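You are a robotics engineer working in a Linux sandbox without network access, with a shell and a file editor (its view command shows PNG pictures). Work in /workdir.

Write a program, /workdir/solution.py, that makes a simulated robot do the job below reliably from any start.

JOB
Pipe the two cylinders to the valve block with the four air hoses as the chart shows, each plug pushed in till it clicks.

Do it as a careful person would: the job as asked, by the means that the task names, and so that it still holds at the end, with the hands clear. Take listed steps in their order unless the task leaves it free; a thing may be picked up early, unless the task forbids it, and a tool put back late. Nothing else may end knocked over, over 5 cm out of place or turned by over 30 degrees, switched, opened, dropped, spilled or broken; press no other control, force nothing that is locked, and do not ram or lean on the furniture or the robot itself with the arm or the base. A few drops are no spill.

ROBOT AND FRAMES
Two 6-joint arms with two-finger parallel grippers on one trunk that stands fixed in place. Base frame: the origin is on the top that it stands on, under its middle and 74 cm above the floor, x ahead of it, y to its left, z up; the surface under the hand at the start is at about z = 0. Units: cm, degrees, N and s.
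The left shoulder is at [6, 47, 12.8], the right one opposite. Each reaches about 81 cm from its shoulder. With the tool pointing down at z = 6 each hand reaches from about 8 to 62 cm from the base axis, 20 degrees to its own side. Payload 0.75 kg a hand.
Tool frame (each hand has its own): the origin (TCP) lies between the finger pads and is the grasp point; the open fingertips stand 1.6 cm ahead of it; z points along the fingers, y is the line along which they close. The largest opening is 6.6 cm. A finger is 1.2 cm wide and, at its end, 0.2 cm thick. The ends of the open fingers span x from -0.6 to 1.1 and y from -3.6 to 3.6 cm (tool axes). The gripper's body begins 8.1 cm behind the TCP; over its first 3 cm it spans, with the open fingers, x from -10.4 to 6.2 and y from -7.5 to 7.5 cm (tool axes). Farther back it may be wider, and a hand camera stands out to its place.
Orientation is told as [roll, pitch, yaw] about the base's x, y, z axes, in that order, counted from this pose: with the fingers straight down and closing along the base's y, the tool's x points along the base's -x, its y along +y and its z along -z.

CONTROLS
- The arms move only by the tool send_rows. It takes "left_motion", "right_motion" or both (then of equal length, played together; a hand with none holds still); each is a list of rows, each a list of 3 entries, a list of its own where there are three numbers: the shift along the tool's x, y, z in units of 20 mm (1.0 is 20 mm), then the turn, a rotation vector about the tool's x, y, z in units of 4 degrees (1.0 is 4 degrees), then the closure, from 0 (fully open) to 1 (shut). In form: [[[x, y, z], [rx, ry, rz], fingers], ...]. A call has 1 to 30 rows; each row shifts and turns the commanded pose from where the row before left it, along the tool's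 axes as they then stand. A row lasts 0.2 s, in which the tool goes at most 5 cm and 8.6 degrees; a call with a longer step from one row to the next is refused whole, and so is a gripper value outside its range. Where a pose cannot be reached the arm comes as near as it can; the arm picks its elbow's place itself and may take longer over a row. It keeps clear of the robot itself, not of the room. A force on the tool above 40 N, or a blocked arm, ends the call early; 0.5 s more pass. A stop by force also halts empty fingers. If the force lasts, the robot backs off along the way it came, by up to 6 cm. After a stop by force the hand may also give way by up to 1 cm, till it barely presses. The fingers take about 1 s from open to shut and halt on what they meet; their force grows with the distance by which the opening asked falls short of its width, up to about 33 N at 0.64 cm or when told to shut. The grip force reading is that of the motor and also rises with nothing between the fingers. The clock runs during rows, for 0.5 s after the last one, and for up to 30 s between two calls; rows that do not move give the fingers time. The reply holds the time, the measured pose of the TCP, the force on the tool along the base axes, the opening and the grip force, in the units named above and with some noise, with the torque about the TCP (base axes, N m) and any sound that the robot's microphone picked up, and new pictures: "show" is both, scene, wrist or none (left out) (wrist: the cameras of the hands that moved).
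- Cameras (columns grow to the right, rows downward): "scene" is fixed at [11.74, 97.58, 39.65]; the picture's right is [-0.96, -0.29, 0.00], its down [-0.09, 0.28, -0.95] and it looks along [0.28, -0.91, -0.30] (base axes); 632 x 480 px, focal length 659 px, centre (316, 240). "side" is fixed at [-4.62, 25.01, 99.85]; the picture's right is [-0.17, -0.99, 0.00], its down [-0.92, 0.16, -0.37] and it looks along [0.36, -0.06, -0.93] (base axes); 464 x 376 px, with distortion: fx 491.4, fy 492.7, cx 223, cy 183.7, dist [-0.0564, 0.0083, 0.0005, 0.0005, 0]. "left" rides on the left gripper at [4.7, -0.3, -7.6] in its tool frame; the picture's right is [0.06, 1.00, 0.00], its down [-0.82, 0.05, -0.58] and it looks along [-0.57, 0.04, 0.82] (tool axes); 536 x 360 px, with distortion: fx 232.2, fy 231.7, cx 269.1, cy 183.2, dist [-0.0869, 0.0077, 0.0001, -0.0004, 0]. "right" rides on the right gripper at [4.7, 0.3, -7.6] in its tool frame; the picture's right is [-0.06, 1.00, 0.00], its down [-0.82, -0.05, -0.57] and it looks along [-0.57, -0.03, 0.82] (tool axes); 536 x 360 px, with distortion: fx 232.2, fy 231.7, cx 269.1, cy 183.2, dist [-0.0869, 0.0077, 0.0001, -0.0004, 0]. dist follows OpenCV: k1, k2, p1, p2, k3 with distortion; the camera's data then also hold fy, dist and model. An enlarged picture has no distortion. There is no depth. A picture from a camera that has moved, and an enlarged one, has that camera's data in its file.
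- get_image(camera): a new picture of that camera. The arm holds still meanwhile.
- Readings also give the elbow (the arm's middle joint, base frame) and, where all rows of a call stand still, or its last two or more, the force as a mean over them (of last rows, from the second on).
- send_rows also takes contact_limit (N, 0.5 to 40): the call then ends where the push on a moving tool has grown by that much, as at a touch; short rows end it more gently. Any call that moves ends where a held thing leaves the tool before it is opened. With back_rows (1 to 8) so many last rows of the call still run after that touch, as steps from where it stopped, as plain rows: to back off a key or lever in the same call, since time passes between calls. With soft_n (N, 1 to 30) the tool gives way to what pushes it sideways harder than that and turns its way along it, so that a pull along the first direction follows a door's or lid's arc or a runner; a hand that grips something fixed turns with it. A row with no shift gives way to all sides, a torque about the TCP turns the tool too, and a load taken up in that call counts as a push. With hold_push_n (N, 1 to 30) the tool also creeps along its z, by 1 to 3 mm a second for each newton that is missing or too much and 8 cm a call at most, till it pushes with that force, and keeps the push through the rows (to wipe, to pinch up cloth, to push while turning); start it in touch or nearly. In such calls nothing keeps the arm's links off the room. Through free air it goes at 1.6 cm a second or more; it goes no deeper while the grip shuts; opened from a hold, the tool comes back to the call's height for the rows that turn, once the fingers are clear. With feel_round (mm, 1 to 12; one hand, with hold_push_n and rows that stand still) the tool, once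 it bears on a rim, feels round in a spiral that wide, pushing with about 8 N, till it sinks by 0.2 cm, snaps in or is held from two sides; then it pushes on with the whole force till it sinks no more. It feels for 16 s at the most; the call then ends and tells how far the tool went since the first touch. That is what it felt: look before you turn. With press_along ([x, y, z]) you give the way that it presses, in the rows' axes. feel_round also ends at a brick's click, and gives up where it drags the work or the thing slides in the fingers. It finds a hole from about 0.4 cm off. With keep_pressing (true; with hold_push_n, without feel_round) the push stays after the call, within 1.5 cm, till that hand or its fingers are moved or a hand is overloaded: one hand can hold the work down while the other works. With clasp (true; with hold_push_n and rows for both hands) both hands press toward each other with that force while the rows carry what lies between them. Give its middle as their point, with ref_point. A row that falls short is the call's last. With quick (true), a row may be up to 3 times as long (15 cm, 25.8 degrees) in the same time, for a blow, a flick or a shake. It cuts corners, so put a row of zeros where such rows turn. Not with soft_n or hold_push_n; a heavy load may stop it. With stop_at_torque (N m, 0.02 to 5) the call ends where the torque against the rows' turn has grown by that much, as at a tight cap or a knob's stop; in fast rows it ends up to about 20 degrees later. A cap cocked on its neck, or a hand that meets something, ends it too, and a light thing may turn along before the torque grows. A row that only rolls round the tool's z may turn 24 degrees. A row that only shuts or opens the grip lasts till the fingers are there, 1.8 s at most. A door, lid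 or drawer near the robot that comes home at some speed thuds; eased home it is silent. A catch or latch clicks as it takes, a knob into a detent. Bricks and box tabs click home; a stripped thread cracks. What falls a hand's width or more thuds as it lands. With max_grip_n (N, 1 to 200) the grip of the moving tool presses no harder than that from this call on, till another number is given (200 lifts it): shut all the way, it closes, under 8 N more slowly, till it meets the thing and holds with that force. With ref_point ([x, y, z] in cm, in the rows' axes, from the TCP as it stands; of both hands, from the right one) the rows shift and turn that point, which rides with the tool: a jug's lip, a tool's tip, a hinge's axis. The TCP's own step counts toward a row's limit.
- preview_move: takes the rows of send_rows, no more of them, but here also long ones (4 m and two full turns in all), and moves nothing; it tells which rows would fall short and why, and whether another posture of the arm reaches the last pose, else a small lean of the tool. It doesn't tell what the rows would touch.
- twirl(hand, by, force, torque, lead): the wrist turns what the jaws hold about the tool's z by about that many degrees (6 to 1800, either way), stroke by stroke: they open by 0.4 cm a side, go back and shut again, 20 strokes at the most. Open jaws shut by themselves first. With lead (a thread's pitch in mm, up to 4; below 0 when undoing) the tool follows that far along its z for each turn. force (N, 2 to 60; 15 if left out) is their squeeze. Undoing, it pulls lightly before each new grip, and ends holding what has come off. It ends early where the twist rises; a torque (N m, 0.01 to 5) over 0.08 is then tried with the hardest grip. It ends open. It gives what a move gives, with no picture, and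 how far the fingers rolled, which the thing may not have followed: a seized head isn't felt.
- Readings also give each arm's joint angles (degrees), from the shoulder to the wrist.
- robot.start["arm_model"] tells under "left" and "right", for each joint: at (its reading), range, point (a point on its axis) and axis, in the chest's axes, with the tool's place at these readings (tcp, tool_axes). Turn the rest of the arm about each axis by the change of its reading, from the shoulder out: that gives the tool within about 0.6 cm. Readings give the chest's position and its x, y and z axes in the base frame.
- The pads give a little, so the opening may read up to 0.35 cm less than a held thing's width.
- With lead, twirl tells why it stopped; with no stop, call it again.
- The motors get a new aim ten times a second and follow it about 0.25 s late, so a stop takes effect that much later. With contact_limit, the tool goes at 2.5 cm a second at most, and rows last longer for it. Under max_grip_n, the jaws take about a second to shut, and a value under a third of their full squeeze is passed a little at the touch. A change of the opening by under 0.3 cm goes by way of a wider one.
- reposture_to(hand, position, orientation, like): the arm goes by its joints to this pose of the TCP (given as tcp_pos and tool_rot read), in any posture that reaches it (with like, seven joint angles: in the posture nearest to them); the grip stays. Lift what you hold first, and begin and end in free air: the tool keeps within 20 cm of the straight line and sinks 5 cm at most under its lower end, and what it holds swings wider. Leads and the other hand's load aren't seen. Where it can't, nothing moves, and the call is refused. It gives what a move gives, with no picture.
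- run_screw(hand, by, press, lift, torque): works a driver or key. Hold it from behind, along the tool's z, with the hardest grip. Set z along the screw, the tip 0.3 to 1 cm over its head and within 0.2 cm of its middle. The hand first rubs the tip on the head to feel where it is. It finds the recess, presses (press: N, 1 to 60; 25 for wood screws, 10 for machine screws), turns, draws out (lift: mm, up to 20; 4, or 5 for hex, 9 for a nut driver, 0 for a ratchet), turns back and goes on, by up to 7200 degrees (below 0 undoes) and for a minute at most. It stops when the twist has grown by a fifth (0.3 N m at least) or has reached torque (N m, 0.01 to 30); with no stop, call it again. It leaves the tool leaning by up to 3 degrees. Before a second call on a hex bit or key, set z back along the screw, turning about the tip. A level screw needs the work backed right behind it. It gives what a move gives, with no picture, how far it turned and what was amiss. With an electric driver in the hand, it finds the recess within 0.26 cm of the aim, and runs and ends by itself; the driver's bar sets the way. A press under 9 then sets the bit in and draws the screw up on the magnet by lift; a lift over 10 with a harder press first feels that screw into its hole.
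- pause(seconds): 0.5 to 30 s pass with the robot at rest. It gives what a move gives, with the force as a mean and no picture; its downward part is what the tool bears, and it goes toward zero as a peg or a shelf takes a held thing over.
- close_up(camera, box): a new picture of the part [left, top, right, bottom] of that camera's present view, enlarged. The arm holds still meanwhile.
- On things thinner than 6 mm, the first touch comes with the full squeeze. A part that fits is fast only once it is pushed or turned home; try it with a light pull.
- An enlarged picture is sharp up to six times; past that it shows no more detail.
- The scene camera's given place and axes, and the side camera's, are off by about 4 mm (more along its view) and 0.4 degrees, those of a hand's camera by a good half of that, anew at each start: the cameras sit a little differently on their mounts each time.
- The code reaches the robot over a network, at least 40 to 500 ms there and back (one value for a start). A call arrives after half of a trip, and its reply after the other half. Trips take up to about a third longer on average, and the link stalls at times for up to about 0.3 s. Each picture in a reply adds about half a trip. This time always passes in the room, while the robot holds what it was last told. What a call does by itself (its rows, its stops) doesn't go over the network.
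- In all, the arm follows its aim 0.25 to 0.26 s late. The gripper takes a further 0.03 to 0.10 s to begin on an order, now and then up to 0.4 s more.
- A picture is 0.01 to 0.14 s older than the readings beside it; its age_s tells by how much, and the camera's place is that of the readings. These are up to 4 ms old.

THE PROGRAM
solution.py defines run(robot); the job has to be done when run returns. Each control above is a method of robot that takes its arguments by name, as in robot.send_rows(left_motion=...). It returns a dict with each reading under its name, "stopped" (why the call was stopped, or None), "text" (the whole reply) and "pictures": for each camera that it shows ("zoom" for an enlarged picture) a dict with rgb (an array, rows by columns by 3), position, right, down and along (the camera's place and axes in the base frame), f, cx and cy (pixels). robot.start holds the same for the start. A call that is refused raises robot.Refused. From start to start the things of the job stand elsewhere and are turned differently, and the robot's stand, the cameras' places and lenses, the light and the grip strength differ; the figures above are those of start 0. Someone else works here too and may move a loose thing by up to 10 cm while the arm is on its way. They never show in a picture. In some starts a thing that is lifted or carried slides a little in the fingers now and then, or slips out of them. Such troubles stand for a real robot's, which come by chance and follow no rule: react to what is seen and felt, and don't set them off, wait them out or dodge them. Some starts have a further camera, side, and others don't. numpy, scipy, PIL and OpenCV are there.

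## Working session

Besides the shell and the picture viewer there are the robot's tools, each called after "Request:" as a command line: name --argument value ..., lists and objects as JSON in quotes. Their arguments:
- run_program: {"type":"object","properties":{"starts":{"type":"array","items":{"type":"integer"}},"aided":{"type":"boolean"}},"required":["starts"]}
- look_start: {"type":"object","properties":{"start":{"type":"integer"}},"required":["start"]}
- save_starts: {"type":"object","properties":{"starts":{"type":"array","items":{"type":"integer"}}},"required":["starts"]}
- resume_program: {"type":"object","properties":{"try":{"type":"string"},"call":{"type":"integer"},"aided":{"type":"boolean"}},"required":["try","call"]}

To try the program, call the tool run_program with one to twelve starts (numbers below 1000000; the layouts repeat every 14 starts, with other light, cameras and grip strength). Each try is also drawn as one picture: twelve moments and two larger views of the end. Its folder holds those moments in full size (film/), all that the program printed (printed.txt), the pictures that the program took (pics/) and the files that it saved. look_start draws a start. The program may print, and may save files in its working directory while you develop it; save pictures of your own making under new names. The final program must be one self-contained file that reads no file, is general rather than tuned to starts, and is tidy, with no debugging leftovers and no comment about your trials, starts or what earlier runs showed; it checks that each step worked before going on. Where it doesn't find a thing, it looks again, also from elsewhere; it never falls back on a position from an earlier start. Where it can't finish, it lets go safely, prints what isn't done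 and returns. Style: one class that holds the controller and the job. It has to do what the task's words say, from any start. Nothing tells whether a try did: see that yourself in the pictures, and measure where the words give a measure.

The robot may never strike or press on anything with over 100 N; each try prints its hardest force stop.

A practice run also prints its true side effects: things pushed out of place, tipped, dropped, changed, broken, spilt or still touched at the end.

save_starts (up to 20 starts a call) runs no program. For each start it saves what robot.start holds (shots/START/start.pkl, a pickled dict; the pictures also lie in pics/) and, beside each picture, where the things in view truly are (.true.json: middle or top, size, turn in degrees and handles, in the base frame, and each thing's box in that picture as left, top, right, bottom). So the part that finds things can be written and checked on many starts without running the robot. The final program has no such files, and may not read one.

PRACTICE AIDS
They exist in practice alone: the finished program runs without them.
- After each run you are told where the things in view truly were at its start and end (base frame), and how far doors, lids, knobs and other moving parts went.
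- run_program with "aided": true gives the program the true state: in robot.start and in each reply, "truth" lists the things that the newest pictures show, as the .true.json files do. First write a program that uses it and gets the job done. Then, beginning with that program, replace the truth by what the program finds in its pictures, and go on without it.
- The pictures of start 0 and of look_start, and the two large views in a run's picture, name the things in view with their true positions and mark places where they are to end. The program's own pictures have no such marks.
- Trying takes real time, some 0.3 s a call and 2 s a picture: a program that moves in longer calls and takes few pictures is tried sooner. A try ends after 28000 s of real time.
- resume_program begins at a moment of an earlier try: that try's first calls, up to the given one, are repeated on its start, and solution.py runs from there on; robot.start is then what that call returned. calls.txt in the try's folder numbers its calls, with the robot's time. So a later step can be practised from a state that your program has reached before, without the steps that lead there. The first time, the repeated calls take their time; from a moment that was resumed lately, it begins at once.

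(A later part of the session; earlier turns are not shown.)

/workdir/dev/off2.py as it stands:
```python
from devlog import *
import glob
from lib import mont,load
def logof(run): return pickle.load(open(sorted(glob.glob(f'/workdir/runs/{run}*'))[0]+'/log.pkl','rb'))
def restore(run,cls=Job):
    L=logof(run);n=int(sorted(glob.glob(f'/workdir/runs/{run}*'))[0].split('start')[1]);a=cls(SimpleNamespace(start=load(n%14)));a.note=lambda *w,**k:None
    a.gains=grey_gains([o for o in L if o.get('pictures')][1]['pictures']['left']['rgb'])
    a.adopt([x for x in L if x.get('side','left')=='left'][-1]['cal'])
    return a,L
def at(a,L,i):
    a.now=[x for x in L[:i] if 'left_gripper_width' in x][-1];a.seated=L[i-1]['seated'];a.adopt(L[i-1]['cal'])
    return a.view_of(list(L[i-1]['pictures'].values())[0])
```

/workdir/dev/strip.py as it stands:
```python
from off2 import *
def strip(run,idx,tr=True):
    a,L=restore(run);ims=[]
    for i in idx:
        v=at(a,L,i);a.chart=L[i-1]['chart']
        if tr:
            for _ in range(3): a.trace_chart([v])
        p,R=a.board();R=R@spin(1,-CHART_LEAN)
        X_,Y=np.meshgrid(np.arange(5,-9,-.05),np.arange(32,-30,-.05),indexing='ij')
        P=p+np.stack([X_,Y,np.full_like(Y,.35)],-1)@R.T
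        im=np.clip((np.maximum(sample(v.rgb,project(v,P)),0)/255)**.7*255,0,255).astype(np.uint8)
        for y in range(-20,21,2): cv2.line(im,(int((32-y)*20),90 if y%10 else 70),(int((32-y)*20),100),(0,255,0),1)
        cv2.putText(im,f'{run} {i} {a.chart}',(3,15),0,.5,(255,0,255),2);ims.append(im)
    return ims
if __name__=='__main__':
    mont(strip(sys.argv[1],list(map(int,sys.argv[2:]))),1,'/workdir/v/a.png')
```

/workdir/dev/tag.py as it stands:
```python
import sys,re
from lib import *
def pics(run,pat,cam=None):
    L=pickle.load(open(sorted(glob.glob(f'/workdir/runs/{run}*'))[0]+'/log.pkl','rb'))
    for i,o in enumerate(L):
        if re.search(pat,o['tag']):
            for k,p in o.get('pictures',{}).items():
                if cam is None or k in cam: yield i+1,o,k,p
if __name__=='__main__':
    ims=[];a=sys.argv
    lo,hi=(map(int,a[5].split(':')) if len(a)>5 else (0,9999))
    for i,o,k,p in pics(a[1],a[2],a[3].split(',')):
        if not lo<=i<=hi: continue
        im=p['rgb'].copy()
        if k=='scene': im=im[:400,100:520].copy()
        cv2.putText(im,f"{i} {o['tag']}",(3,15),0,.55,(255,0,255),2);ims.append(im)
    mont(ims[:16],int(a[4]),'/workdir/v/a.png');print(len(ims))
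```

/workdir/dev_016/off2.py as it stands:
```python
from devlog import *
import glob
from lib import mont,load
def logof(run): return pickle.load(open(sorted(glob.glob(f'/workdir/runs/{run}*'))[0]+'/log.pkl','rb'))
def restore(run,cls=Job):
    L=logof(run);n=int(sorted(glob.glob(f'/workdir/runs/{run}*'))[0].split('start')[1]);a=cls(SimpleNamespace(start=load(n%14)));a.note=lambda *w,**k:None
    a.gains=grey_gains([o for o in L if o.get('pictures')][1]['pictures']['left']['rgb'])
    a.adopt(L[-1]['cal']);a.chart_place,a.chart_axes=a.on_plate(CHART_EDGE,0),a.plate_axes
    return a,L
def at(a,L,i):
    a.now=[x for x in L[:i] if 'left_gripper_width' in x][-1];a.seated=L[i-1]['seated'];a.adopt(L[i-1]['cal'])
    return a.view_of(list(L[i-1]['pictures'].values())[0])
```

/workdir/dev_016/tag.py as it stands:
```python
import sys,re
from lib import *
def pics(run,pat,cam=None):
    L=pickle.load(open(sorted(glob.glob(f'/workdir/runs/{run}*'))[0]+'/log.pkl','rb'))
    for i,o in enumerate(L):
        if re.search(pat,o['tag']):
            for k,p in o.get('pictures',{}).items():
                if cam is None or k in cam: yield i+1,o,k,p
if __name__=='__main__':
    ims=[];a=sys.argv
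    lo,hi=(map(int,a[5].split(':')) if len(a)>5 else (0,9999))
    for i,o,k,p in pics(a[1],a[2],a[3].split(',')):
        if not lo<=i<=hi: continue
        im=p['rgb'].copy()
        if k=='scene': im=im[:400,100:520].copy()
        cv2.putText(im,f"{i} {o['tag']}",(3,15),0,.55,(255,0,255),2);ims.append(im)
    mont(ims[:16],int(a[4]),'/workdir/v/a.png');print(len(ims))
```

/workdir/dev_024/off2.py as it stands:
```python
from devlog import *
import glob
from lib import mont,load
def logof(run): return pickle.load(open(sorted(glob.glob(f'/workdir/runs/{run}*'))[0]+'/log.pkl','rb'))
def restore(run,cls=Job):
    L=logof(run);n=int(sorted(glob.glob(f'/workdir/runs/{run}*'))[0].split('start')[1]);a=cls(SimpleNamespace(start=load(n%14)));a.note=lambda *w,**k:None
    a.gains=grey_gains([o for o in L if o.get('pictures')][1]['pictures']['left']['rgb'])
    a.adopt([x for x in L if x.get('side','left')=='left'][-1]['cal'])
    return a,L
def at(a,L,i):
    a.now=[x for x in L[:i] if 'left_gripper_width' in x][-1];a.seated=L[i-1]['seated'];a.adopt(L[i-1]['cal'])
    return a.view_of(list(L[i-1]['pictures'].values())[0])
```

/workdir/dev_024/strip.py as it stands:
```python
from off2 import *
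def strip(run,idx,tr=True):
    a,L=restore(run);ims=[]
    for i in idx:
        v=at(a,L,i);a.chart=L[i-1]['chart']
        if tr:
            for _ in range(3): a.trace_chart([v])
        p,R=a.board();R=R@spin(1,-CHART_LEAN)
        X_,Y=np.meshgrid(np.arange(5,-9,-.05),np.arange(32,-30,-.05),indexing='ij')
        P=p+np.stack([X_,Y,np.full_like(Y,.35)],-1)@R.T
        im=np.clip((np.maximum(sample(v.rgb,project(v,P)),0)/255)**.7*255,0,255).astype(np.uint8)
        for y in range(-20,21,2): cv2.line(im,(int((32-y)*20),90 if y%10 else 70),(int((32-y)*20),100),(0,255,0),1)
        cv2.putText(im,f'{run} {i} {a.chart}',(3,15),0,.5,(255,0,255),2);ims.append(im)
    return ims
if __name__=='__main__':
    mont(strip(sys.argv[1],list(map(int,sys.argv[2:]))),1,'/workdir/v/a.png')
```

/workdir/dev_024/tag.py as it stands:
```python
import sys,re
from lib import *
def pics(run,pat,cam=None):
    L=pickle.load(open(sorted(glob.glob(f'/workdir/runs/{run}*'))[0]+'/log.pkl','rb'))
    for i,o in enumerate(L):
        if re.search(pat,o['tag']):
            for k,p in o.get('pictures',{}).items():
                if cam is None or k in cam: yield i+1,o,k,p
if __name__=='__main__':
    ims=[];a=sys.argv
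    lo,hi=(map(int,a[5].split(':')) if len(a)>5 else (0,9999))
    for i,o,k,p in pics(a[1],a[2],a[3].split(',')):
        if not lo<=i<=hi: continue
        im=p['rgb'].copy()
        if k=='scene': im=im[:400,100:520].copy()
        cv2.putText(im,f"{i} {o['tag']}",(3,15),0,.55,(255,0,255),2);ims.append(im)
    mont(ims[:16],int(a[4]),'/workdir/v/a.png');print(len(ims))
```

View /workdir/runs/027_start0/film.png

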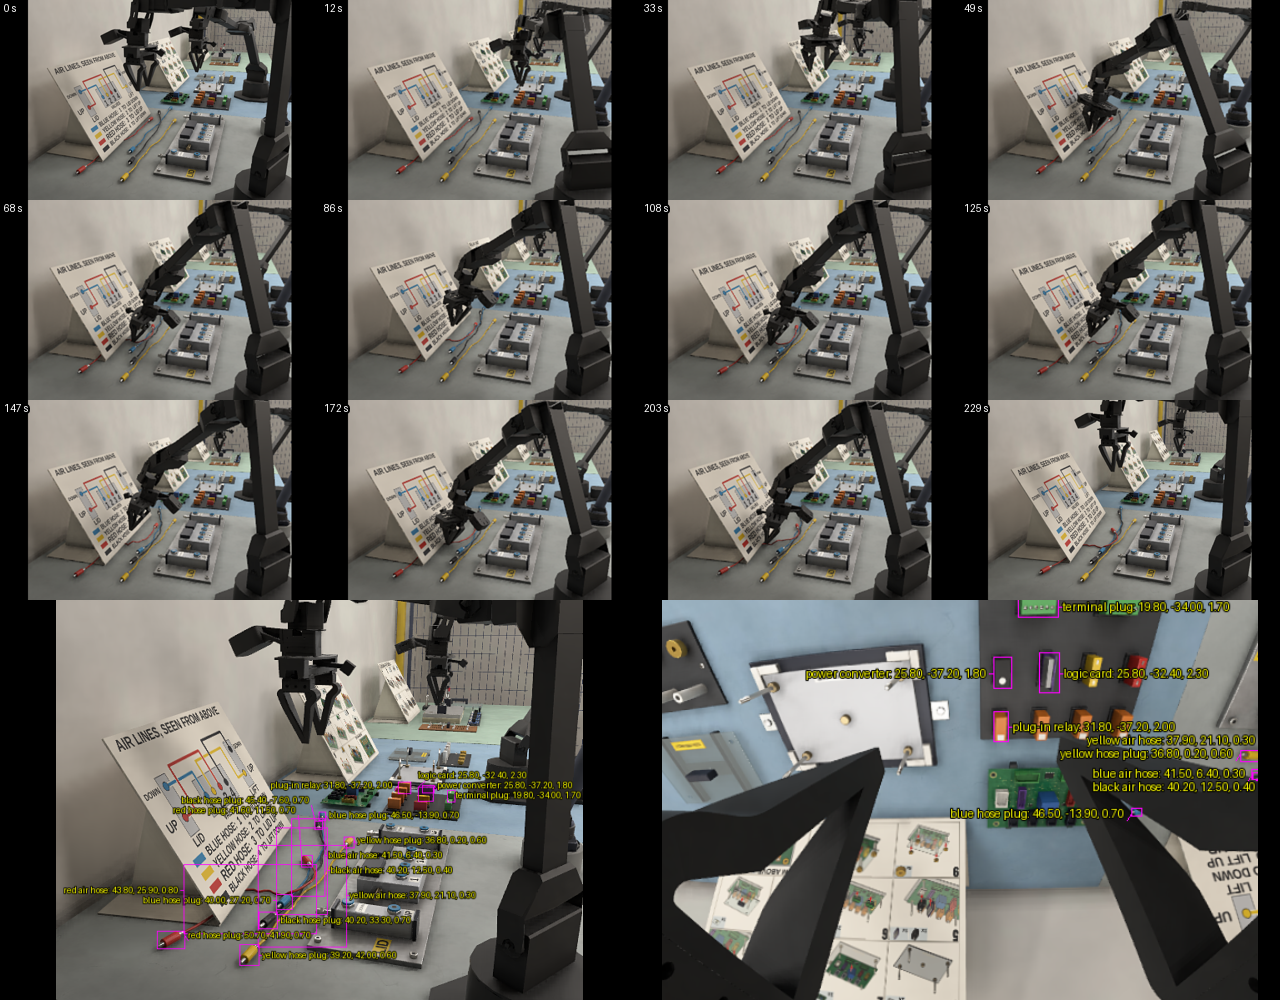

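```bash
cd /workdir/dev; python3 strip.py 027 23 42 61 99 117
```

```text
(no output)
```

View /workdir/v/a.png

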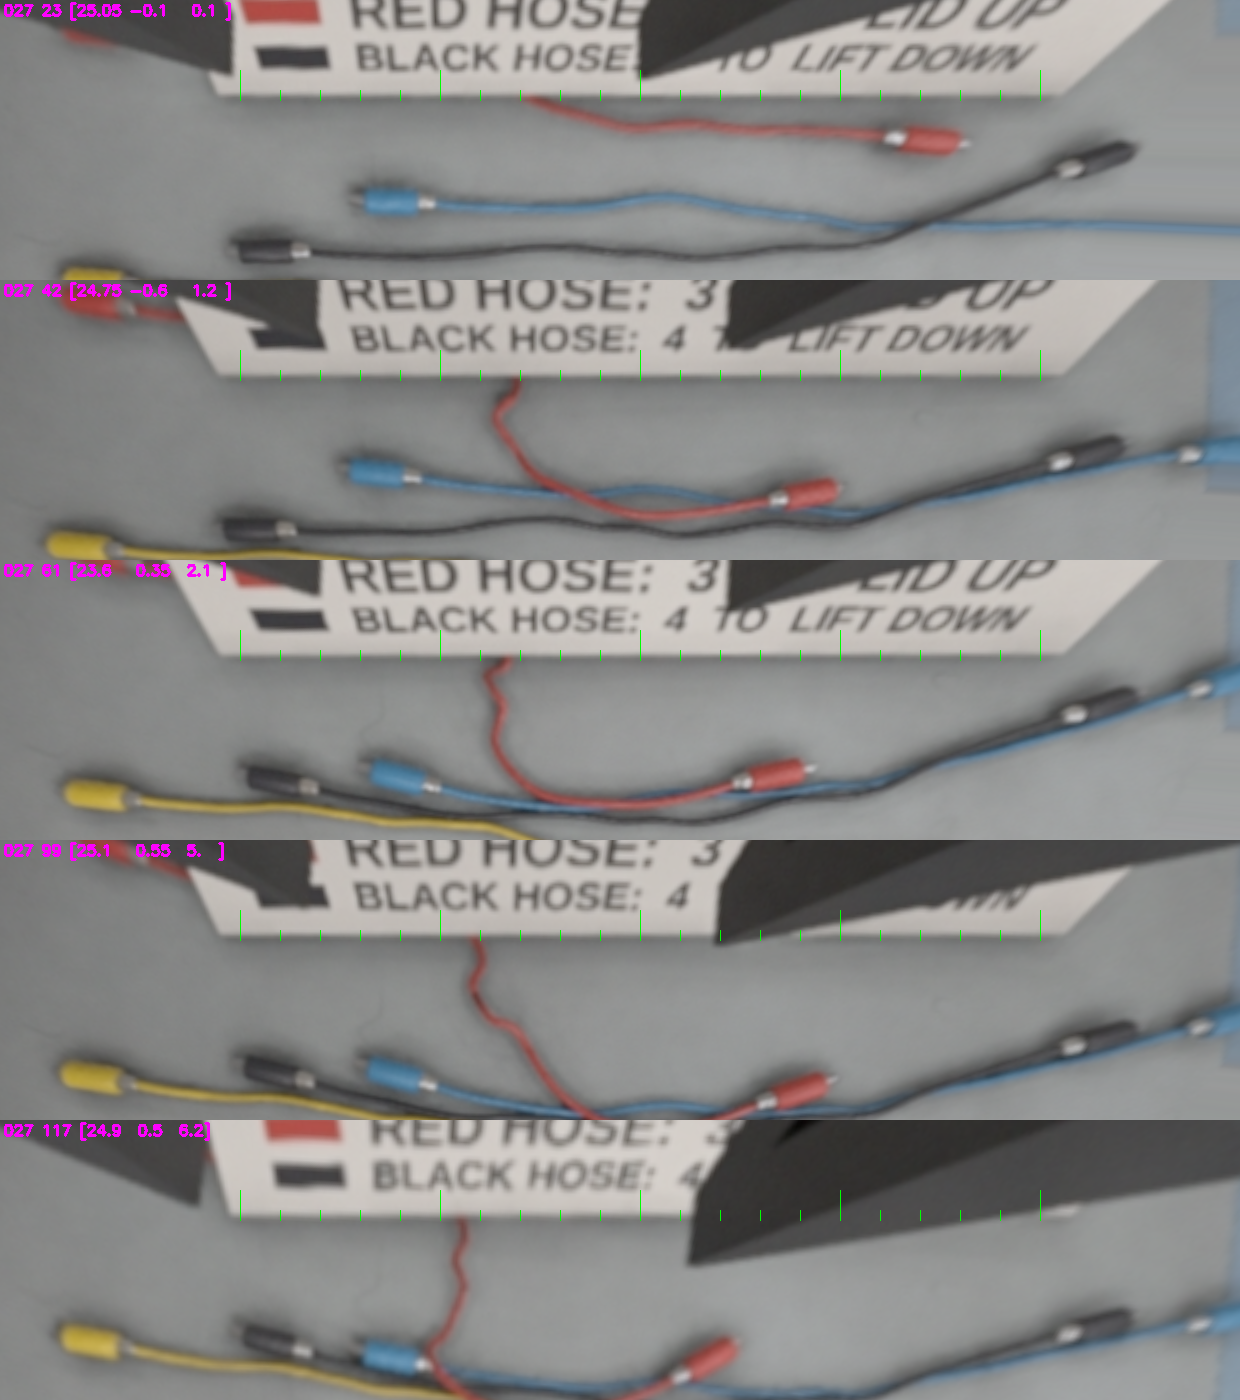

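```bash
cd /workdir/dev; python3 tag.py 027 peel zoom 4 0:96; ls ../runs
```

```text
16
002_start0
003_start7
004_start7
005_start7
006_start7
007_start13
007_start7
008_start13
009_start13
010_start13
011_start1
011_start10
012_start1
012_start10
012_start4
013_start0
013_start10
014_start7
015_start7
016_start7
017_start0
018_start0
019_start0
020_start0
021_start13
022_start4
023_start0
023_start10
023_start11
024_start0
025_start0
026_start0
027_start0
```

View /workdir/v/a.png

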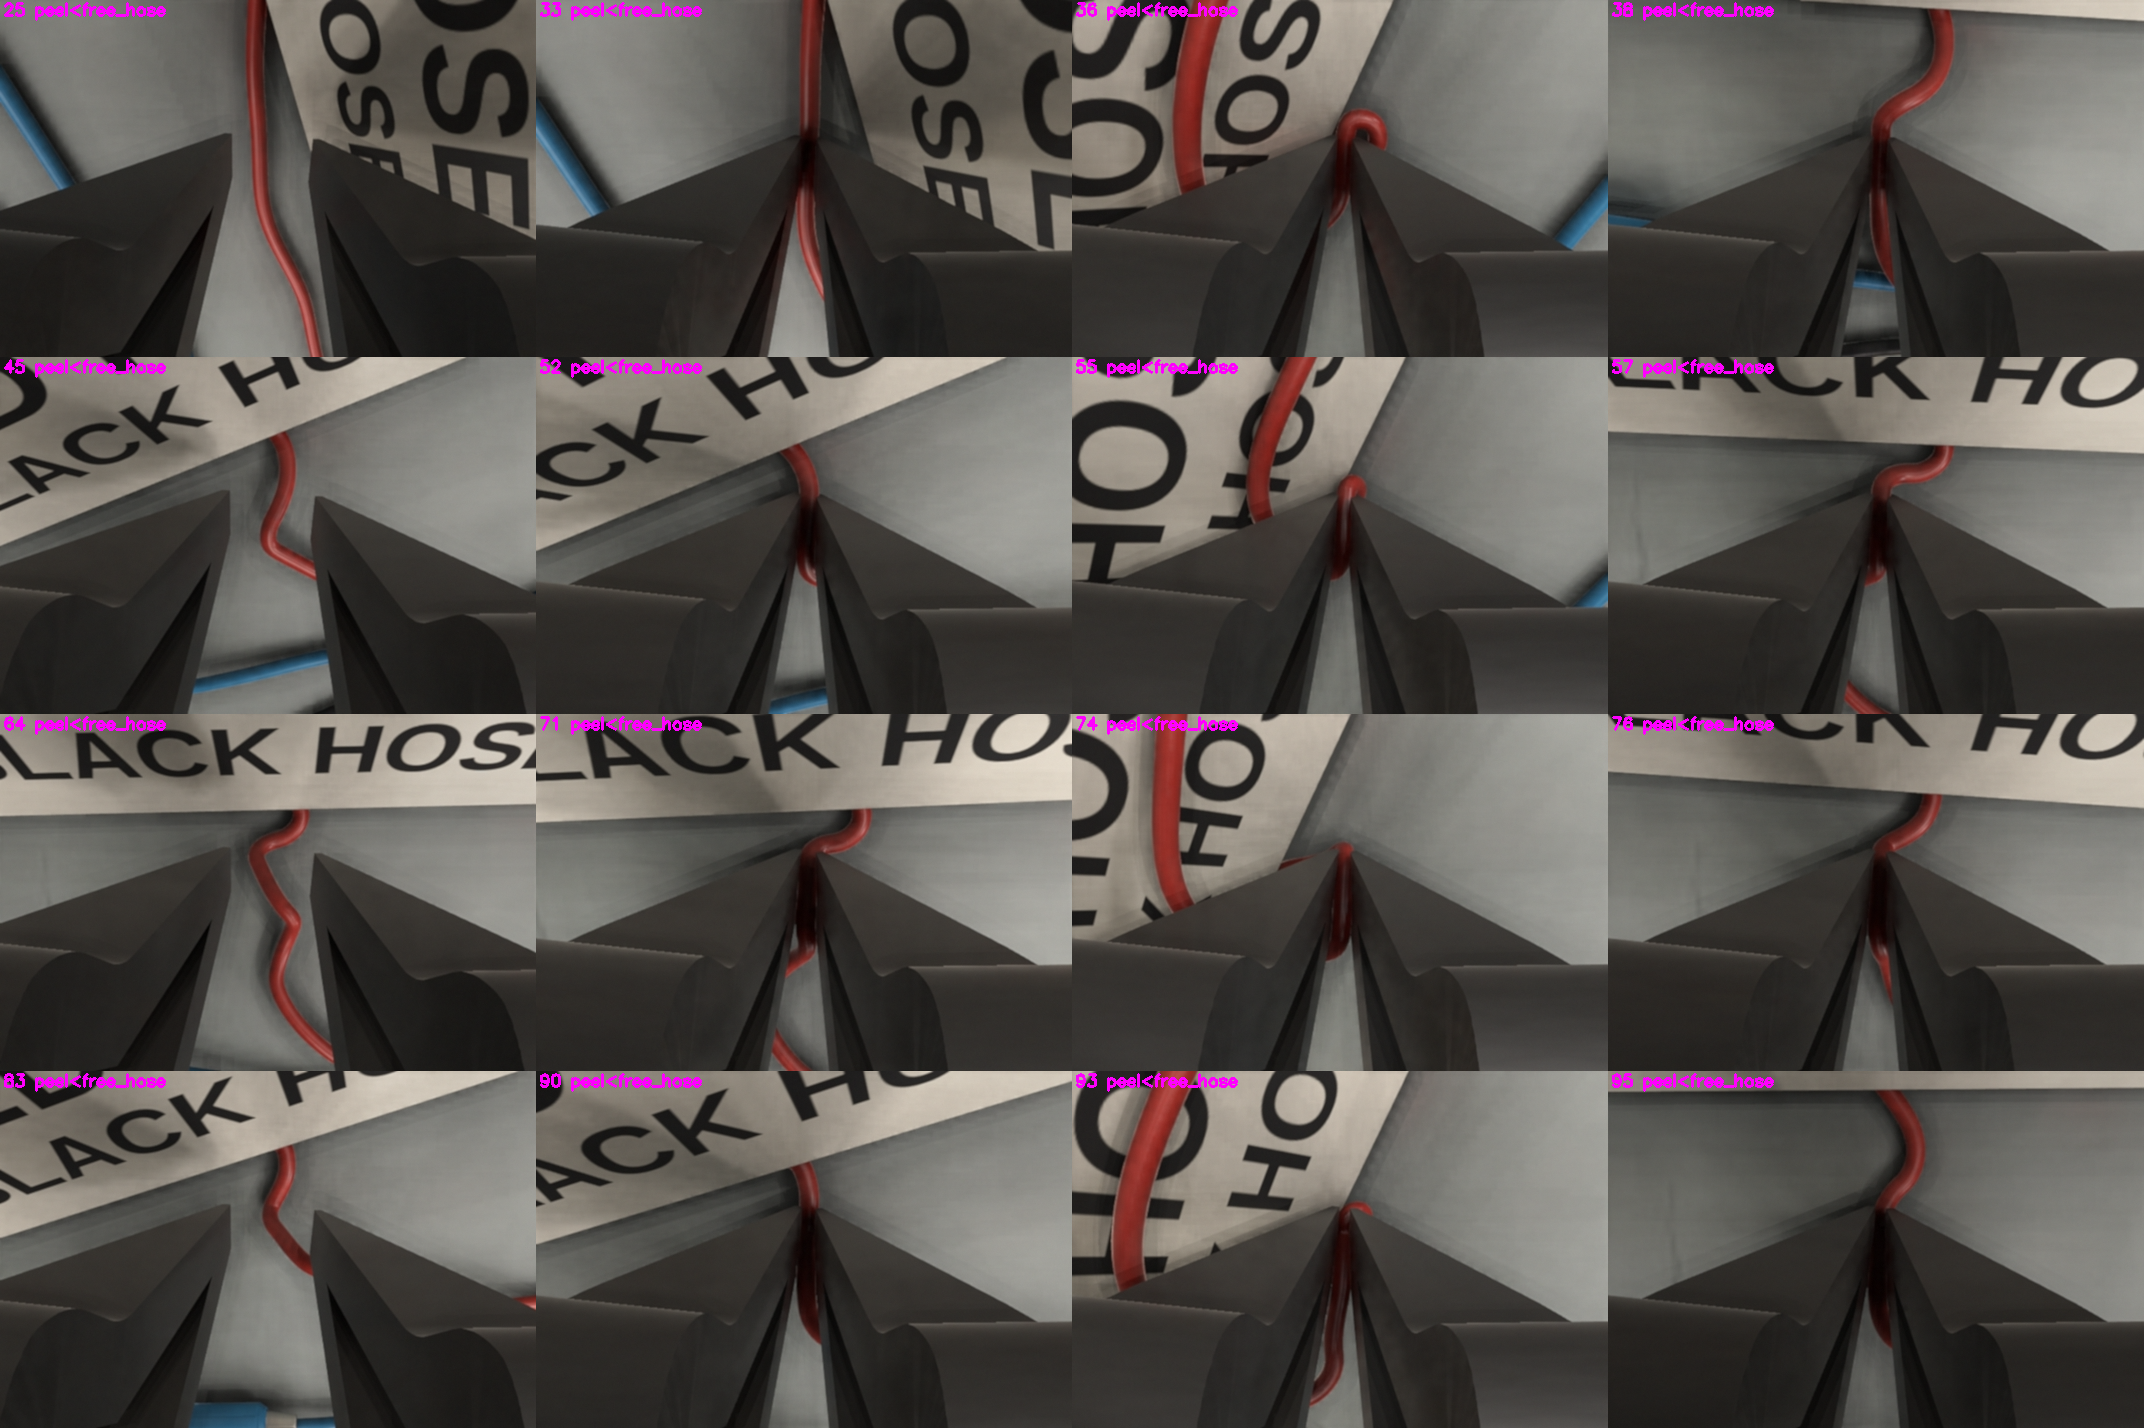

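```bash
cd /workdir/runs; stat -c '%y %n' 023*/printed.txt 023*/film.png 022*/film.png 024*/film.png 026*/film.png 027*/film.png 021*/film.png 020*/film.png; for r in 022_start4 023_start0 023_start11; do echo == $r; grep -n "peel\|free_hose\|pull\|steady" $r/printed.txt | grep -v "creep\|set_down" | cut -c1-220 | head -60; done; nproc
```

```text
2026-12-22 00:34:01.957411875 +0000 023_start0/printed.txt
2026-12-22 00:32:19.405408341 +0000 023_start10/printed.txt
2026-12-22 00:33:38.333411061 +0000 023_start11/printed.txt
1970-01-01 00:00:00.000000000 +0000 023_start0/film.png
1970-01-01 00:00:00.000000000 +0000 023_start10/film.png
1970-01-01 00:00:00.000000000 +0000 023_start11/film.png
1970-01-01 00:00:00.000000000 +0000 022_start4/film.png
1970-01-01 00:00:00.000000000 +0000 024_start0/film.png
1970-01-01 00:00:00.000000000 +0000 026_start0/film.png
1970-01-01 00:00:00.000000000 +0000 027_start0/film.png
1970-01-01 00:00:00.000000000 +0000 021_start13/film.png
1970-01-01 00:00:00.000000000 +0000 020_start0/film.png
== 022_start4
84:35 steady_chart<run 66.8 [ 26.47 -28.43  16.99] F [-4.7, -1.6, 1.2] w 4.61 R  
85:36 steady_chart<run 69.1 [ 30.86 -27.84   8.98] F [-4.9, -0.9, 1.5] w 4.61 R  
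86:37 steady_chart<run 71.6 [ 30.56 -20.15   9.02] F [-6.1, -1.9, 2.0] w 4.61 R  
87:38 steady_chart<run 73.3 [ 30.71 -20.11   9.05] F [-3.4, -1.6, 2.2] w 0.26 R  
== 023_start0
73:35 steady_chart<run 66.5 [ 26.3  -28.28  16.84] F [-4.4, -1.4, 0.5] w 4.59 R  
74:36 steady_chart<run 68.5 [ 30.83 -28.03   9.07] F [-4.9, -1.9, 1.9] w 4.59 R  
75:37 steady_chart<run 71.1 [ 30.34 -20.08   8.88] F [-6.3, -2.8, 2.7] w 4.59 R  
76:38 steady_chart<run 72.8 [ 30.36 -20.06   8.81] F [-5.7, -2.0, 2.0] w 0.23 R  
== 023_start11
69:35 steady_chart<run 58.7 [ 26.27 -28.4   16.78] F [-5.8, -2.2, 1.2] w 4.6 R  
70:36 steady_chart<run 60.5 [ 30.89 -27.98   8.88] F [-5.9, -0.9, 2.4] w 4.6 R  
71:37 steady_chart<run 62.8 [ 30.53 -20.15   8.98] F [-6.0, -3.9, 2.2] w 4.6 R  
72:38 steady_chart<run 64.4 [ 30.68 -20.08   9.11] F [-5.5, -3.2, 0.7] w 0.25 R  
2
```

```bash
cd /workdir/runs; for r in 022_start4 023_start0 023_start11; do echo == $r; awk '/steady_chart/{f=1} f' $r/printed.txt | cut -c1-200 | tail -n +4 | head -48; done; stat -c '%y %n' 02*/log.pkl
```

```text
== 022_start4
38 steady_chart<run 73.3 [ 30.71 -20.11   9.05] F [-3.4, -1.6, 2.2] w 0.26 R  
    > pinched 0.26 [ 0.11 -0.03  0.13] [-0.42 -0.35 -0.4 ]
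39 fetch<run 74.7 [12.74 18.74 28.94] F [-3.8, 2.3, -3.0] w 6.6   
40 PIC fetch<run ('yellow', array([11.5, 12.7,  0.6]), 90)  
    > plug 1.19 [ 22.11 -14.5    0.65] -88 0.8
    > plug 1.18 [27.2  26.87  0.65] 88 5.0
    > plug 0.7 [26.82 23.2   0.65] -104 0.0
    > plug 0.61 [22.5   1.02  0.65] 88 1.0
41 close_in<fetch 81.7 [26.68 26.56  9.02] F [-0.2, -0.1, 2.3] w 6.6   
42 PIC close_in<fetch ('red', array([27.3, 27. ,  0.7]), 89)  
    > near 1.18 [50.11 42.85  0.65] [0.17 0.98 0.  ]
43 PIC measure_lying<close_in ('red', array([27.3, 27. ,  0.7]), 89)  
    > lying [50.21 42.75  0.63] [0.11 0.99 0.  ] 0.99 clutter [0. 0. 0.]
    > grasp 5.0 -42 60
44 take<fetch 85.4 [26.86 26.64  3.94] F [1.1, -0.4, 2.0] w 3.71   
45 PIC measure_lying<take ('red', array([27.3, 27. ,  0.7]), 89)  
    > lying [50.2  42.78  0.74] [0.1  0.99 0.  ] 0.96 clutter [0. 0. 0.]
46 creep<set_down 87.3 [26.78 26.59  3.09] F [-4.1, 0.5, -0.5] w 3.71   
47 set_down<take 88.5 [26.79 26.4   2.37] F [-4.9, 0.3, 1.1] w 3.71   
48 set_down<take 89.6 [26.73 26.38  1.75] F [-4.5, 0.4, 1.1] w 3.71   
49 set_down<take 90.7 [26.94 26.57  1.71] F [-3.8, 1.1, 0.6] w 3.71   
    > down [ 0.14  0.03 -0.08]
50 take<fetch 92.2 [27.09 26.4   1.82] F [-2.9, -0.5, 2.5] w 1.19   
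51 PIC shot<draw_clear ('red', array([27.5, 26.6,  0.7]), 90) [([57.9, 15.3, 13.3], -89.0)] 
       [('red hose', [50.8, 41.6, 0.7], 135.0, 90), ('red hose', [45.5, 1.1, 0.7], -1.0, 90), ('air line', [57.9, 15.3, 13.3], -89.0, 0)]
52 draw_clear<take 94.0 [26.92 26.4   2.01] F [1.2, -0.7, -3.6] w 1.19   
53 draw_clear<take 98.9 [27.39 31.53  2.46] F [3.9, 0.1, -2.1] w 1.12   
time: 98.9
left_tcp_pos: [50.37, 46.74, 2.48]
left_tool_rot: [11.1, 26.7, -129.7]
left_ft_force: [3.9, 0.1, -2.1]
left_mean force: [3.28, -6.85, -2.82]
left_wrist_torque: [-0.1, -0.07, -0.04]
left_gripper_width: 1.12
left_gripper_force: 33.3
left_joint angles: [7.3, 15.6, 0.0, 116.6, -35.2, 27.8, -96.6]
left_elbow: [19.74, 45.38, 40.16]
right_tcp_pos: [52.96, -4.37, 8.97]
right_tool_rot: [90.7, -58.2, 1.9]
right_ft_force: [-1.6, 0.7, 2.3]
right_mean force: [-0.71, 2.39, 1.24]
right_wrist_torque: [-0.09, -0.08, -0.1]
right_gripper_width: 0.26
right_gripper_force: 32.8
right_joint angles: [25.4,
54 PIC shot<draw_clear ('red', array([27.8, 31.7,  1.2]), 77) [([57.6, 15.7, 13.3], -89.0)] 
       [('red hose', [51.1, 46.7, 1.2], -174.0, 77), ('red hose', [47.0, 17.0, 0.7], -164.0, 90), ('air line', [57.6, 15.7, 13.3], -89.0, 0)]
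55 draw_clear<take 100.8 [ 30.38 -19.56   9.06] F [-1.3, 1.3, 2.5] w 0.26 R  
== 023_start0
38 steady_chart<run 72.8 [ 30.36 -20.06   8.81] F [-5.7, -2.0, 2.0] w 0.23 R  
    > pinched 0.23 [-0.13 -0.   -0.12] [-0.13  0.02 -0.57]
39 fetch<run 74.2 [13.03 18.85 28.68] F [-1.6, 1.5, -4.3] w 6.62   
40 PIC fetch<run ('black', array([17.4, 18.6,  0.6]), 90)  
    > plug 1.18 [28.16 27.15  0.65] 80 5.0
    > plug 1.17 [ 22.86 -14.53   0.65] -88 2.0
    > plug 0.7 [27.46 23.48  0.65] -88 0.0
    > plug 0.55 [ 23.4  -10.86   0.65] 64 3.4
41 close_in<fetch 81.4 [27.49 26.97  9.25] F [0.7, -0.6, 2.1] w 6.62   
42 PIC close_in<fetch ('red', array([28.3, 27.2,  0.7]), 90)  
    > near 1.13 [51.84 43.17  0.65] [0.17 0.98 0.  ]
43 PIC measure_lying<close_in ('red', array([28.3, 27.2,  0.7]), 90)  
    > lying [51.84 43.07  0.5 ] [ 0.11  0.99 -0.  ] 1.0 clutter [0. 0. 0.]
    > grasp 6.6 -32 60
44 take<fetch 85.2 [27.87 26.6   3.74] F [-0.9, 0.2, 2.6] w 3.32   
45 PIC measure_lying<take ('red', array([28.3, 27.2,  0.7]), 90)  
    > lying [51.85 43.11  0.67] [0.1 1.  0. ] 0.92 clutter [0. 0. 0.]
46 creep<set_down 87.0 [27.74 26.79  3.01] F [-2.8, 0.3, 0.2] w 3.32   
47 set_down<take 88.1 [27.64 26.89  2.28] F [-4.5, 1.0, 1.6] w 3.32   
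48 set_down<take 89.1 [27.8  26.83  1.81] F [-7.9, 1.6, 4.4] w 3.31   
49 set_down<take 90.2 [27.83 26.8   1.8 ] F [-8.5, 0.9, 7.7] w 3.34   
    > down [0.06 0.06 0.11]
50 take<fetch 91.7 [27.84 26.49  1.66] F [-3.0, -1.1, 3.4] w 1.2   
51 PIC shot<draw_clear ('red', array([28.5, 26.8,  0.7]), 90)  
       [('red hose', [51.8, 41.8, 0.7], -34.0, 90), ('red hose', [46.3, 0.9, 0.7], 175.0, 90), ('air line', [58.3, 15.1, 13.3], -90.0, 0)]
52 draw_clear<take 93.3 [27.77 26.37  1.82] F [0.3, -1.2, -2.3] w 1.2   
53 draw_clear<take 98.1 [28.17 28.95  2.18] F [3.8, -8.9, -2.3] w 1.16   
time: 98.1
left_tcp_pos: [51.35, 44.81, 2.06]
left_tool_rot: [17.0, 25.7, -120.3]
left_ft_force: [3.8, -8.9, -2.3]
left_mean force: [3.27, -7.14, -2.97]
left_wrist_torque: [-0.01, 0.05, 0.06]
left_gripper_width: 1.16
left_gripper_force: 32.8
left_joint angles: [10.1, 17.4, 0.0, 115.3, -39.6, 27.0, -81.7]
left_elbow: [20.37, 44.36, 39.48]
right_tcp_pos: [53.81, -4.38, 10.33]
right_tool_rot: [97.3, -58.2, -5.8]
right_ft_force: [-2.2, 6.6, 0.3]
right_mean force: [-2.42, 2.85, 0.95]
right_wrist_torque: [0.13, -0.01, -0.27]
right_gripper_width: 0.23
right_gripper_force: 32.7
right_joint angles: [25
54 PIC shot<draw_clear ('red', array([28.8, 29.3,  1.2]), 90) [([56.9, 16.7, 13.4], -90.0)] 
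       [('red hose', [52.1, 44.3, 1.2], -40.0, 90), ('red hose', [46.1, 3.2, 0.7], -177.0, 90), ('air line', [56.9, 16.7, 13.4], -90.0, 0)]
55 draw_clear<take 99.9 [ 28.97 -18.27   8.81] F [-2.0, 5.1, 1.5] w 0.23 R  
== 023_start11
38 steady_chart<run 64.4 [ 30.68 -20.08   9.11] F [-5.5, -3.2, 0.7] w 0.25 R  
    > pinched 0.25 [0.11 0.01 0.18] [-0.37 -0.19 -0.52]
39 fetch<run 65.6 [12.94 19.1  28.86] F [-4.1, 1.1, -4.1] w 6.62   
40 PIC fetch<run ('yellow', array([ 8.5, 20. ,  1.9]), 66)  
    > plug 1.19 [26.9  27.04  0.65] 88 5.0
    > plug 1.16 [ 22.13 -14.66   0.65] -88 0.8
    > plug 0.73 [26.69 23.36  0.65] -104 0.0
    > plug 0.52 [24.55  8.19  0.65] 56 None
41 close_in<fetch 72.2 [26.09 26.68  8.92] F [1.1, -1.2, 2.6] w 6.62   
42 PIC close_in<fetch ('red', array([27. , 27.1,  0.7]), 89)  
    > near 1.18 [49.45 42.75  0.65] [0.03 1.   0.  ]
43 PIC measure_lying<close_in ('red', array([27. , 27.1,  0.7]), 89)  
    > lying [49.55 42.73  0.55] [ 0.1  1.  -0. ] 1.0 clutter [0. 0. 0.]
    > grasp 5.0 -42 60
44 take<fetch 75.1 [26.58 26.49  3.77] F [1.2, 0.1, 2.2] w 3.7   
45 PIC measure_lying<take ('red', array([27. , 27.1,  0.7]), 89)  
    > lying [49.51 42.77  0.62] [ 0.09  1.   -0.  ] 1.0 clutter [0. 0. 0.]
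46 creep<set_down 76.4 [26.45 26.71  2.94] F [-4.0, 0.4, 0.5] w 3.7   
47 set_down<take 77.2 [26.47 26.72  2.29] F [-3.4, 1.7, 0.9] w 3.7   
48 set_down<take 78.0 [26.5  26.65  1.69] F [-4.2, 1.6, -0.2] w 3.7   
49 set_down<take 78.9 [26.52 26.63  1.67] F [-2.8, 2.0, 0.4] w 3.7   
    > down [ 0.04  0.02 -0.  ]
50 take<fetch 80.1 [26.47 25.82  1.65] F [-3.2, -1.1, 1.6] w 1.17   
51 PIC shot<draw_clear ('red', array([27.8, 26.8,  0.7]), 92) [([57.8, 15.6, 13.3], -89.0)] 
       [('red hose', [51.1, 41.8, 0.7], 115.0, 92), ('red hose', [45.5, 1.5, 0.7], 1.0, 90), ('air line', [57.8, 15.6, 13.3], -89.0, 0)]
52 draw_clear<take 81.2 [26.38 25.84  1.91] F [-0.4, -1.7, -4.4] w 1.17   
53 draw_clear<take 85.8 [26.71 28.22  2.27] F [3.6, -9.9, -1.5] w 1.17   
time: 85.8
left_tcp_pos: [49.65, 43.16, 2.39]
left_tool_rot: [9.9, 27.4, -137.6]
left_ft_force: [3.6, -9.9, -1.5]
left_mean force: [3.35, -8.08, -2.52]
left_wrist_torque: [-0.01, 0.1, 0.09]
left_gripper_width: 1.17
left_gripper_force: 32.9
left_joint angles: [12.1, 14.8, 0.0, 118.1, -36.4, 27.0, -98.2]
left_elbow: [19.11, 44.22, 40.18]
right_tcp_pos: [53.12, -3.72, 9.52]
right_tool_rot: [93.6, -61.7, -1.2]
right_ft_force: [-2.1, 5.0, 1.2]
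right_mean force: [-1.73, 4.15, 0.71]
right_wrist_torque: [0.08, -0.09, -0.32]
right_gripper_width: 0.27
right_gripper_force: 33.3
right_joint angles: [26.0,
54 PIC shot<draw_clear ('red', array([28. , 29.1,  1.3]), 91) [([57.6, 16.4, 13.6], -91.0)] 
       [('red hose', [51.3, 44.1, 1.3], 118.0, 91), ('red hose', [44.9, 3.5, 0.7], -179.0, 90), ('air line', [57.6, 16.4, 13.6], -91.0, 1)]
55 draw_clear<take 87.2 [ 29.42 -18.47   9.15] F [-1.9, 5.9, 0.8] w 0.27 R  
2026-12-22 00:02:48.493347307 +0000 020_start0/log.pkl
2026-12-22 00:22:14.689387500 +0000 021_start13/log.pkl
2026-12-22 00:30:18.653404179 +0000 022_start4/log.pkl
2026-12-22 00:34:01.977411876 +0000 023_start0/log.pkl
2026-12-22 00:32:19.397408340 +0000 023_start10/log.pkl
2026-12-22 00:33:38.349411061 +0000 023_start11/log.pkl
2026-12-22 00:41:49.413427986 +0000 024_start0/log.pkl
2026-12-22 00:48:28.849441752 +0000 025_start0/log.pkl
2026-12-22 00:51:56.781448918 +0000 026_start0/log.pkl
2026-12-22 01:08:23.173482914 +0000 027_start0/log.pkl
```

```bash
cd /workdir/runs; for r in 022_start4 023_start0 023_start11; do echo == $r; awk '/draw_clear/{f=1} f' $r/printed.txt | grep -v "^left_\|^right_\|^time" | cut -c1-200 | head -40; done; grep -n "def draw_clear" -A32 /workdir/dev_024/*.py | head -60
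```

```text
== 022_start4
51 PIC shot<draw_clear ('red', array([27.5, 26.6,  0.7]), 90) [([57.9, 15.3, 13.3], -89.0)] 
       [('red hose', [50.8, 41.6, 0.7], 135.0, 90), ('red hose', [45.5, 1.1, 0.7], -1.0, 90), ('air line', [57.9, 15.3, 13.3], -89.0, 0)]
52 draw_clear<take 94.0 [26.92 26.4   2.01] F [1.2, -0.7, -3.6] w 1.19   
53 draw_clear<take 98.9 [27.39 31.53  2.46] F [3.9, 0.1, -2.1] w 1.12   
54 PIC shot<draw_clear ('red', array([27.8, 31.7,  1.2]), 77) [([57.6, 15.7, 13.3], -89.0)] 
       [('red hose', [51.1, 46.7, 1.2], -174.0, 77), ('red hose', [47.0, 17.0, 0.7], -164.0, 90), ('air line', [57.6, 15.7, 13.3], -89.0, 0)]
55 draw_clear<take 100.8 [ 30.38 -19.56   9.06] F [-1.3, 1.3, 2.5] w 0.26 R  
[-1.3, 1.3, 2.5]
56 draw_clear<take 105.7 [27.05 39.16  2.23] F [1.2, -1.0, -1.5] w 1.12   
57 PIC shot<draw_clear ('red', array([27.4, 39.3,  0.9]), 76) [([57.6, 15.6, 13.3], -89.0)] 
       [('red hose', [50.7, 54.3, 0.9], -174.0, 76), ('red hose', [46.9, 16.5, 0.6], 26.0, 90), ('air line', [57.6, 15.6, 13.3], -89.0, 0)]
58 draw_clear<take 107.6 [ 30.38 -19.58   9.05] F [-0.8, 0.9, 2.5] w 0.26 R  
[-0.8, 0.9, 2.5]
59 draw_clear<take 112.5 [27.05 46.76  2.69] F [-4.0, -1.8, 0.2] w 1.12   
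60 PIC shot<draw_clear ('red', array([27.4, 46.9,  1.4]), 75) [([57.6, 15.6, 13.3], -89.0)] 
       [('red hose', [50.7, 61.9, 1.4], -171.0, 75), ('red hose', [46.0, 22.0, 0.7], 2.0, 90), ('air line', [57.6, 15.6, 13.3], -89.0, 0)]
61 draw_clear<take 114.4 [ 30.39 -19.59   9.05] F [0.1, 0.2, 2.9] w 0.26 R  
[0.1, 0.2, 2.9]
ABORT
== 023_start0
51 PIC shot<draw_clear ('red', array([28.5, 26.8,  0.7]), 90)  
       [('red hose', [51.8, 41.8, 0.7], -34.0, 90), ('red hose', [46.3, 0.9, 0.7], 175.0, 90), ('air line', [58.3, 15.1, 13.3], -90.0, 0)]
52 draw_clear<take 93.3 [27.77 26.37  1.82] F [0.3, -1.2, -2.3] w 1.2   
53 draw_clear<take 98.1 [28.17 28.95  2.18] F [3.8, -8.9, -2.3] w 1.16   
54 PIC shot<draw_clear ('red', array([28.8, 29.3,  1.2]), 90) [([56.9, 16.7, 13.4], -90.0)] 
       [('red hose', [52.1, 44.3, 1.2], -40.0, 90), ('red hose', [46.1, 3.2, 0.7], -177.0, 90), ('air line', [56.9, 16.7, 13.4], -90.0, 0)]
55 draw_clear<take 99.9 [ 28.97 -18.27   8.81] F [-2.0, 5.1, 1.5] w 0.23 R  
[-2.0, 5.1, 1.5]
56 draw_clear<take 104.9 [28.59 31.18  2.73] F [-2.3, -1.7, 0.1] w 1.17  stopped in row 20 (left hand): the arm was blocked; the commanded pose is now the measured 
57 PIC shot<draw_clear ('red', array([29.2, 31.4,  1.7]), 92) [([55.6, 19.0, 13.7], -93.0)] 
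       [('red hose', [52.5, 46.4, 1.7], -36.0, 92), ('red hose', [44.4, 7.8, 0.7], -174.0, 90), ('air line', [55.6, 19.0, 13.7], -93.0, 1)]
58 draw_clear<take 106.8 [ 26.59 -15.69   8.87] F [-0.1, 1.0, 0.4] w 0.37 R  
[-0.1, 1.0, 0.4]
59 draw_clear<take 112.0 [28.27 39.87  2.57] F [-0.8, -0.2, -0.2] w 0.0  stopped in row 20 (left hand): the held thing left the tool; the commanded pose is now the 
60 PIC shot<draw_clear ('red', array([25.4, 31.6,  0.8]), 96) [([52.9, 19.7, 13.3], -85.0)] 
       [('red hose', [48.7, 46.6, 0.8], 0.0, 96), ('red hose', [42.8, 8.1, 0.7], -159.0, 90), ('air line', [52.9, 19.7, 13.3], -85.0, 0)]
61 draw_clear<take 113.9 [ 26.73 -15.78   8.84] F [-1.7, -2.1, -0.2] w 0.27 R  
[-1.7, -2.1, -0.2]
ABORT
== 023_start11
51 PIC shot<draw_clear ('red', array([27.8, 26.8,  0.7]), 92) [([57.8, 15.6, 13.3], -89.0)] 
       [('red hose', [51.1, 41.8, 0.7], 115.0, 92), ('red hose', [45.5, 1.5, 0.7], 1.0, 90), ('air line', [57.8, 15.6, 13.3], -89.0, 0)]
52 draw_clear<take 81.2 [26.38 25.84  1.91] F [-0.4, -1.7, -4.4] w 1.17   
53 draw_clear<take 85.8 [26.71 28.22  2.27] F [3.6, -9.9, -1.5] w 1.17   
54 PIC shot<draw_clear ('red', array([28. , 29.1,  1.3]), 91) [([57.6, 16.4, 13.6], -91.0)] 
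       [('red hose', [51.3, 44.1, 1.3], 118.0, 91), ('red hose', [44.9, 3.5, 0.7], -179.0, 90), ('air line', [57.6, 16.4, 13.6], -91.0, 1)]
55 draw_clear<take 87.2 [ 29.42 -18.47   9.15] F [-1.9, 5.9, 0.8] w 0.27 R  
[-1.9, 5.9, 0.8]
56 draw_clear<take 89.9 [26.54 35.24  2.22] F [-0.1, 1.0, 0.4] w 1.17  stopped in row 11 (right hand): the held thing left the tool; the commanded pose is now th 
57 PIC shot<draw_clear ('red', array([27.8, 36.2,  1.2]), 91) [([57.2, 23.5, 13.3], -92.0)] 
       [('red hose', [51.1, 51.2, 1.2], 126.0, 91), ('red hose', [45.2, 11.7, 0.7], 3.0, 90), ('air line', [57.2, 23.5, 13.3], -92.0, 0)]
58 draw_clear<take 91.2 [ 30.92 -20.15   9.09] F [-0.5, -0.8, 0.1] w 0.0 R  
[-0.5, -0.8, 0.1]
59 draw_clear<take 95.9 [26.29 42.24  2.03] F [-4.1, -2.4, 2.1] w 1.17   
60 PIC shot<draw_clear ('red', array([27.6, 43.2,  1.1]), 92) [([56.3, 28.5, 13.3], -94.0)] 
       [('red hose', [50.9, 58.2, 1.1], 105.0, 92), ('red hose', [44.4, 18.7, 0.7], 4.0, 90), ('air line', [56.3, 28.5, 13.3], -94.0, 0)]
61 draw_clear<take 97.2 [ 30.94 -20.13   9.12] F [-1.5, 0.4, 0.0] w 0.0 R  
[-1.5, 0.4, 0.0]
ABORT
/workdir/dev_024/p4_job.py:240:    def draw_clear(self):
/workdir/dev_024/p4_job.py-241-        pass
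/workdir/dev_024/p4_job.py-242-
/workdir/dev_024/p4_job.py-243-    def fetch(self, colour):
/workdir/dev_024/p4_job.py-244-        """Looks for a loose plug of a colour from one place after another and takes it. Of two, the left one."""
/workdir/dev_024/p4_job.py-245-        mistaken = []
/workdir/dev_024/p4_job.py-246-        for pose in self.reachable(SURVEY_POSES):
/workdir/dev_024/p4_job.py-247-            self.closure = 0.0
/workdir/dev_024/p4_job.py-248-            self.travel(*self.rise(), pose)
/workdir/dev_024/p4_job.py-249-            choice = []
/workdir/dev_024/p4_job.py-250-            for score, centre, along in self.loose_plugs(self.look(), colour)[:4]:
/workdir/dev_024/p4_job.py-251-                grasp = self.plan_grasp(centre, along)
/workdir/dev_024/p4_job.py-252-                self.note('plug', round(score, 2), (centre - self.origin) @ self.plate_axes, round(heading_of(along)), grasp and round(grasp.cost, 1))
/workdir/dev_024/p4_job.py-253-                if grasp and score > 0.7 and all(np.linalg.norm(centre - other) > 1 for other in mistaken):
/workdir/dev_024/p4_job.py-254-                    choice.append((min(score, 1.05) + 0.003 * centre[1] - 0.02 * grasp.cost, centre, along))
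/workdir/dev_024/p4_job.py-255-            if choice:
/workdir/dev_024/p4_job.py-256-                _, centre, along = max(choice, key=lambda plug: plug[0])
/workdir/dev_024/p4_job.py-257-                plug = self.close_in(colour, centre, along)
/workdir/dev_024/p4_job.py-258-                if plug:
/workdir/dev_024/p4_job.py-259-                    return self.take(colour, plug)
/workdir/dev_024/p4_job.py-260-                mistaken.append(centre)
/workdir/dev_024/p4_job.py-261-        raise RuntimeError(f'no loose {colour} plug was found within reach')
/workdir/dev_024/p4_job.py-262-
/workdir/dev_024/p4_job.py-263-    def first_reachable(self, poses):
/workdir/dev_024/p4_job.py-264-        for pose in poses:
/workdir/dev_024/p4_job.py-265-            if self.posture(*pose) is not None and min(self.room(*pose, 3)) > 1:
/workdir/dev_024/p4_job.py-266-                return [pose]
/workdir/dev_024/p4_job.py-267-        return []
/workdir/dev_024/p4_job.py-268-
/workdir/dev_024/p4_job.py-269-    def swing_tail(self, name):
/workdir/dev_024/p4_job.py-270-        """Poses that let the hose hang and then trail, so that its free end comes to lie where the hand can take it."""
/workdir/dev_024/p4_job.py-271-        axes = self.pose()[1]
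/workdir/dev_024/p4_job.py-272-        x, y, z, heading = {'1': (10, 31, 42, 68), 'LIFT DOWN': (16, 26, 37, 52)}.get(name, (16, 26, 37, 44))
```

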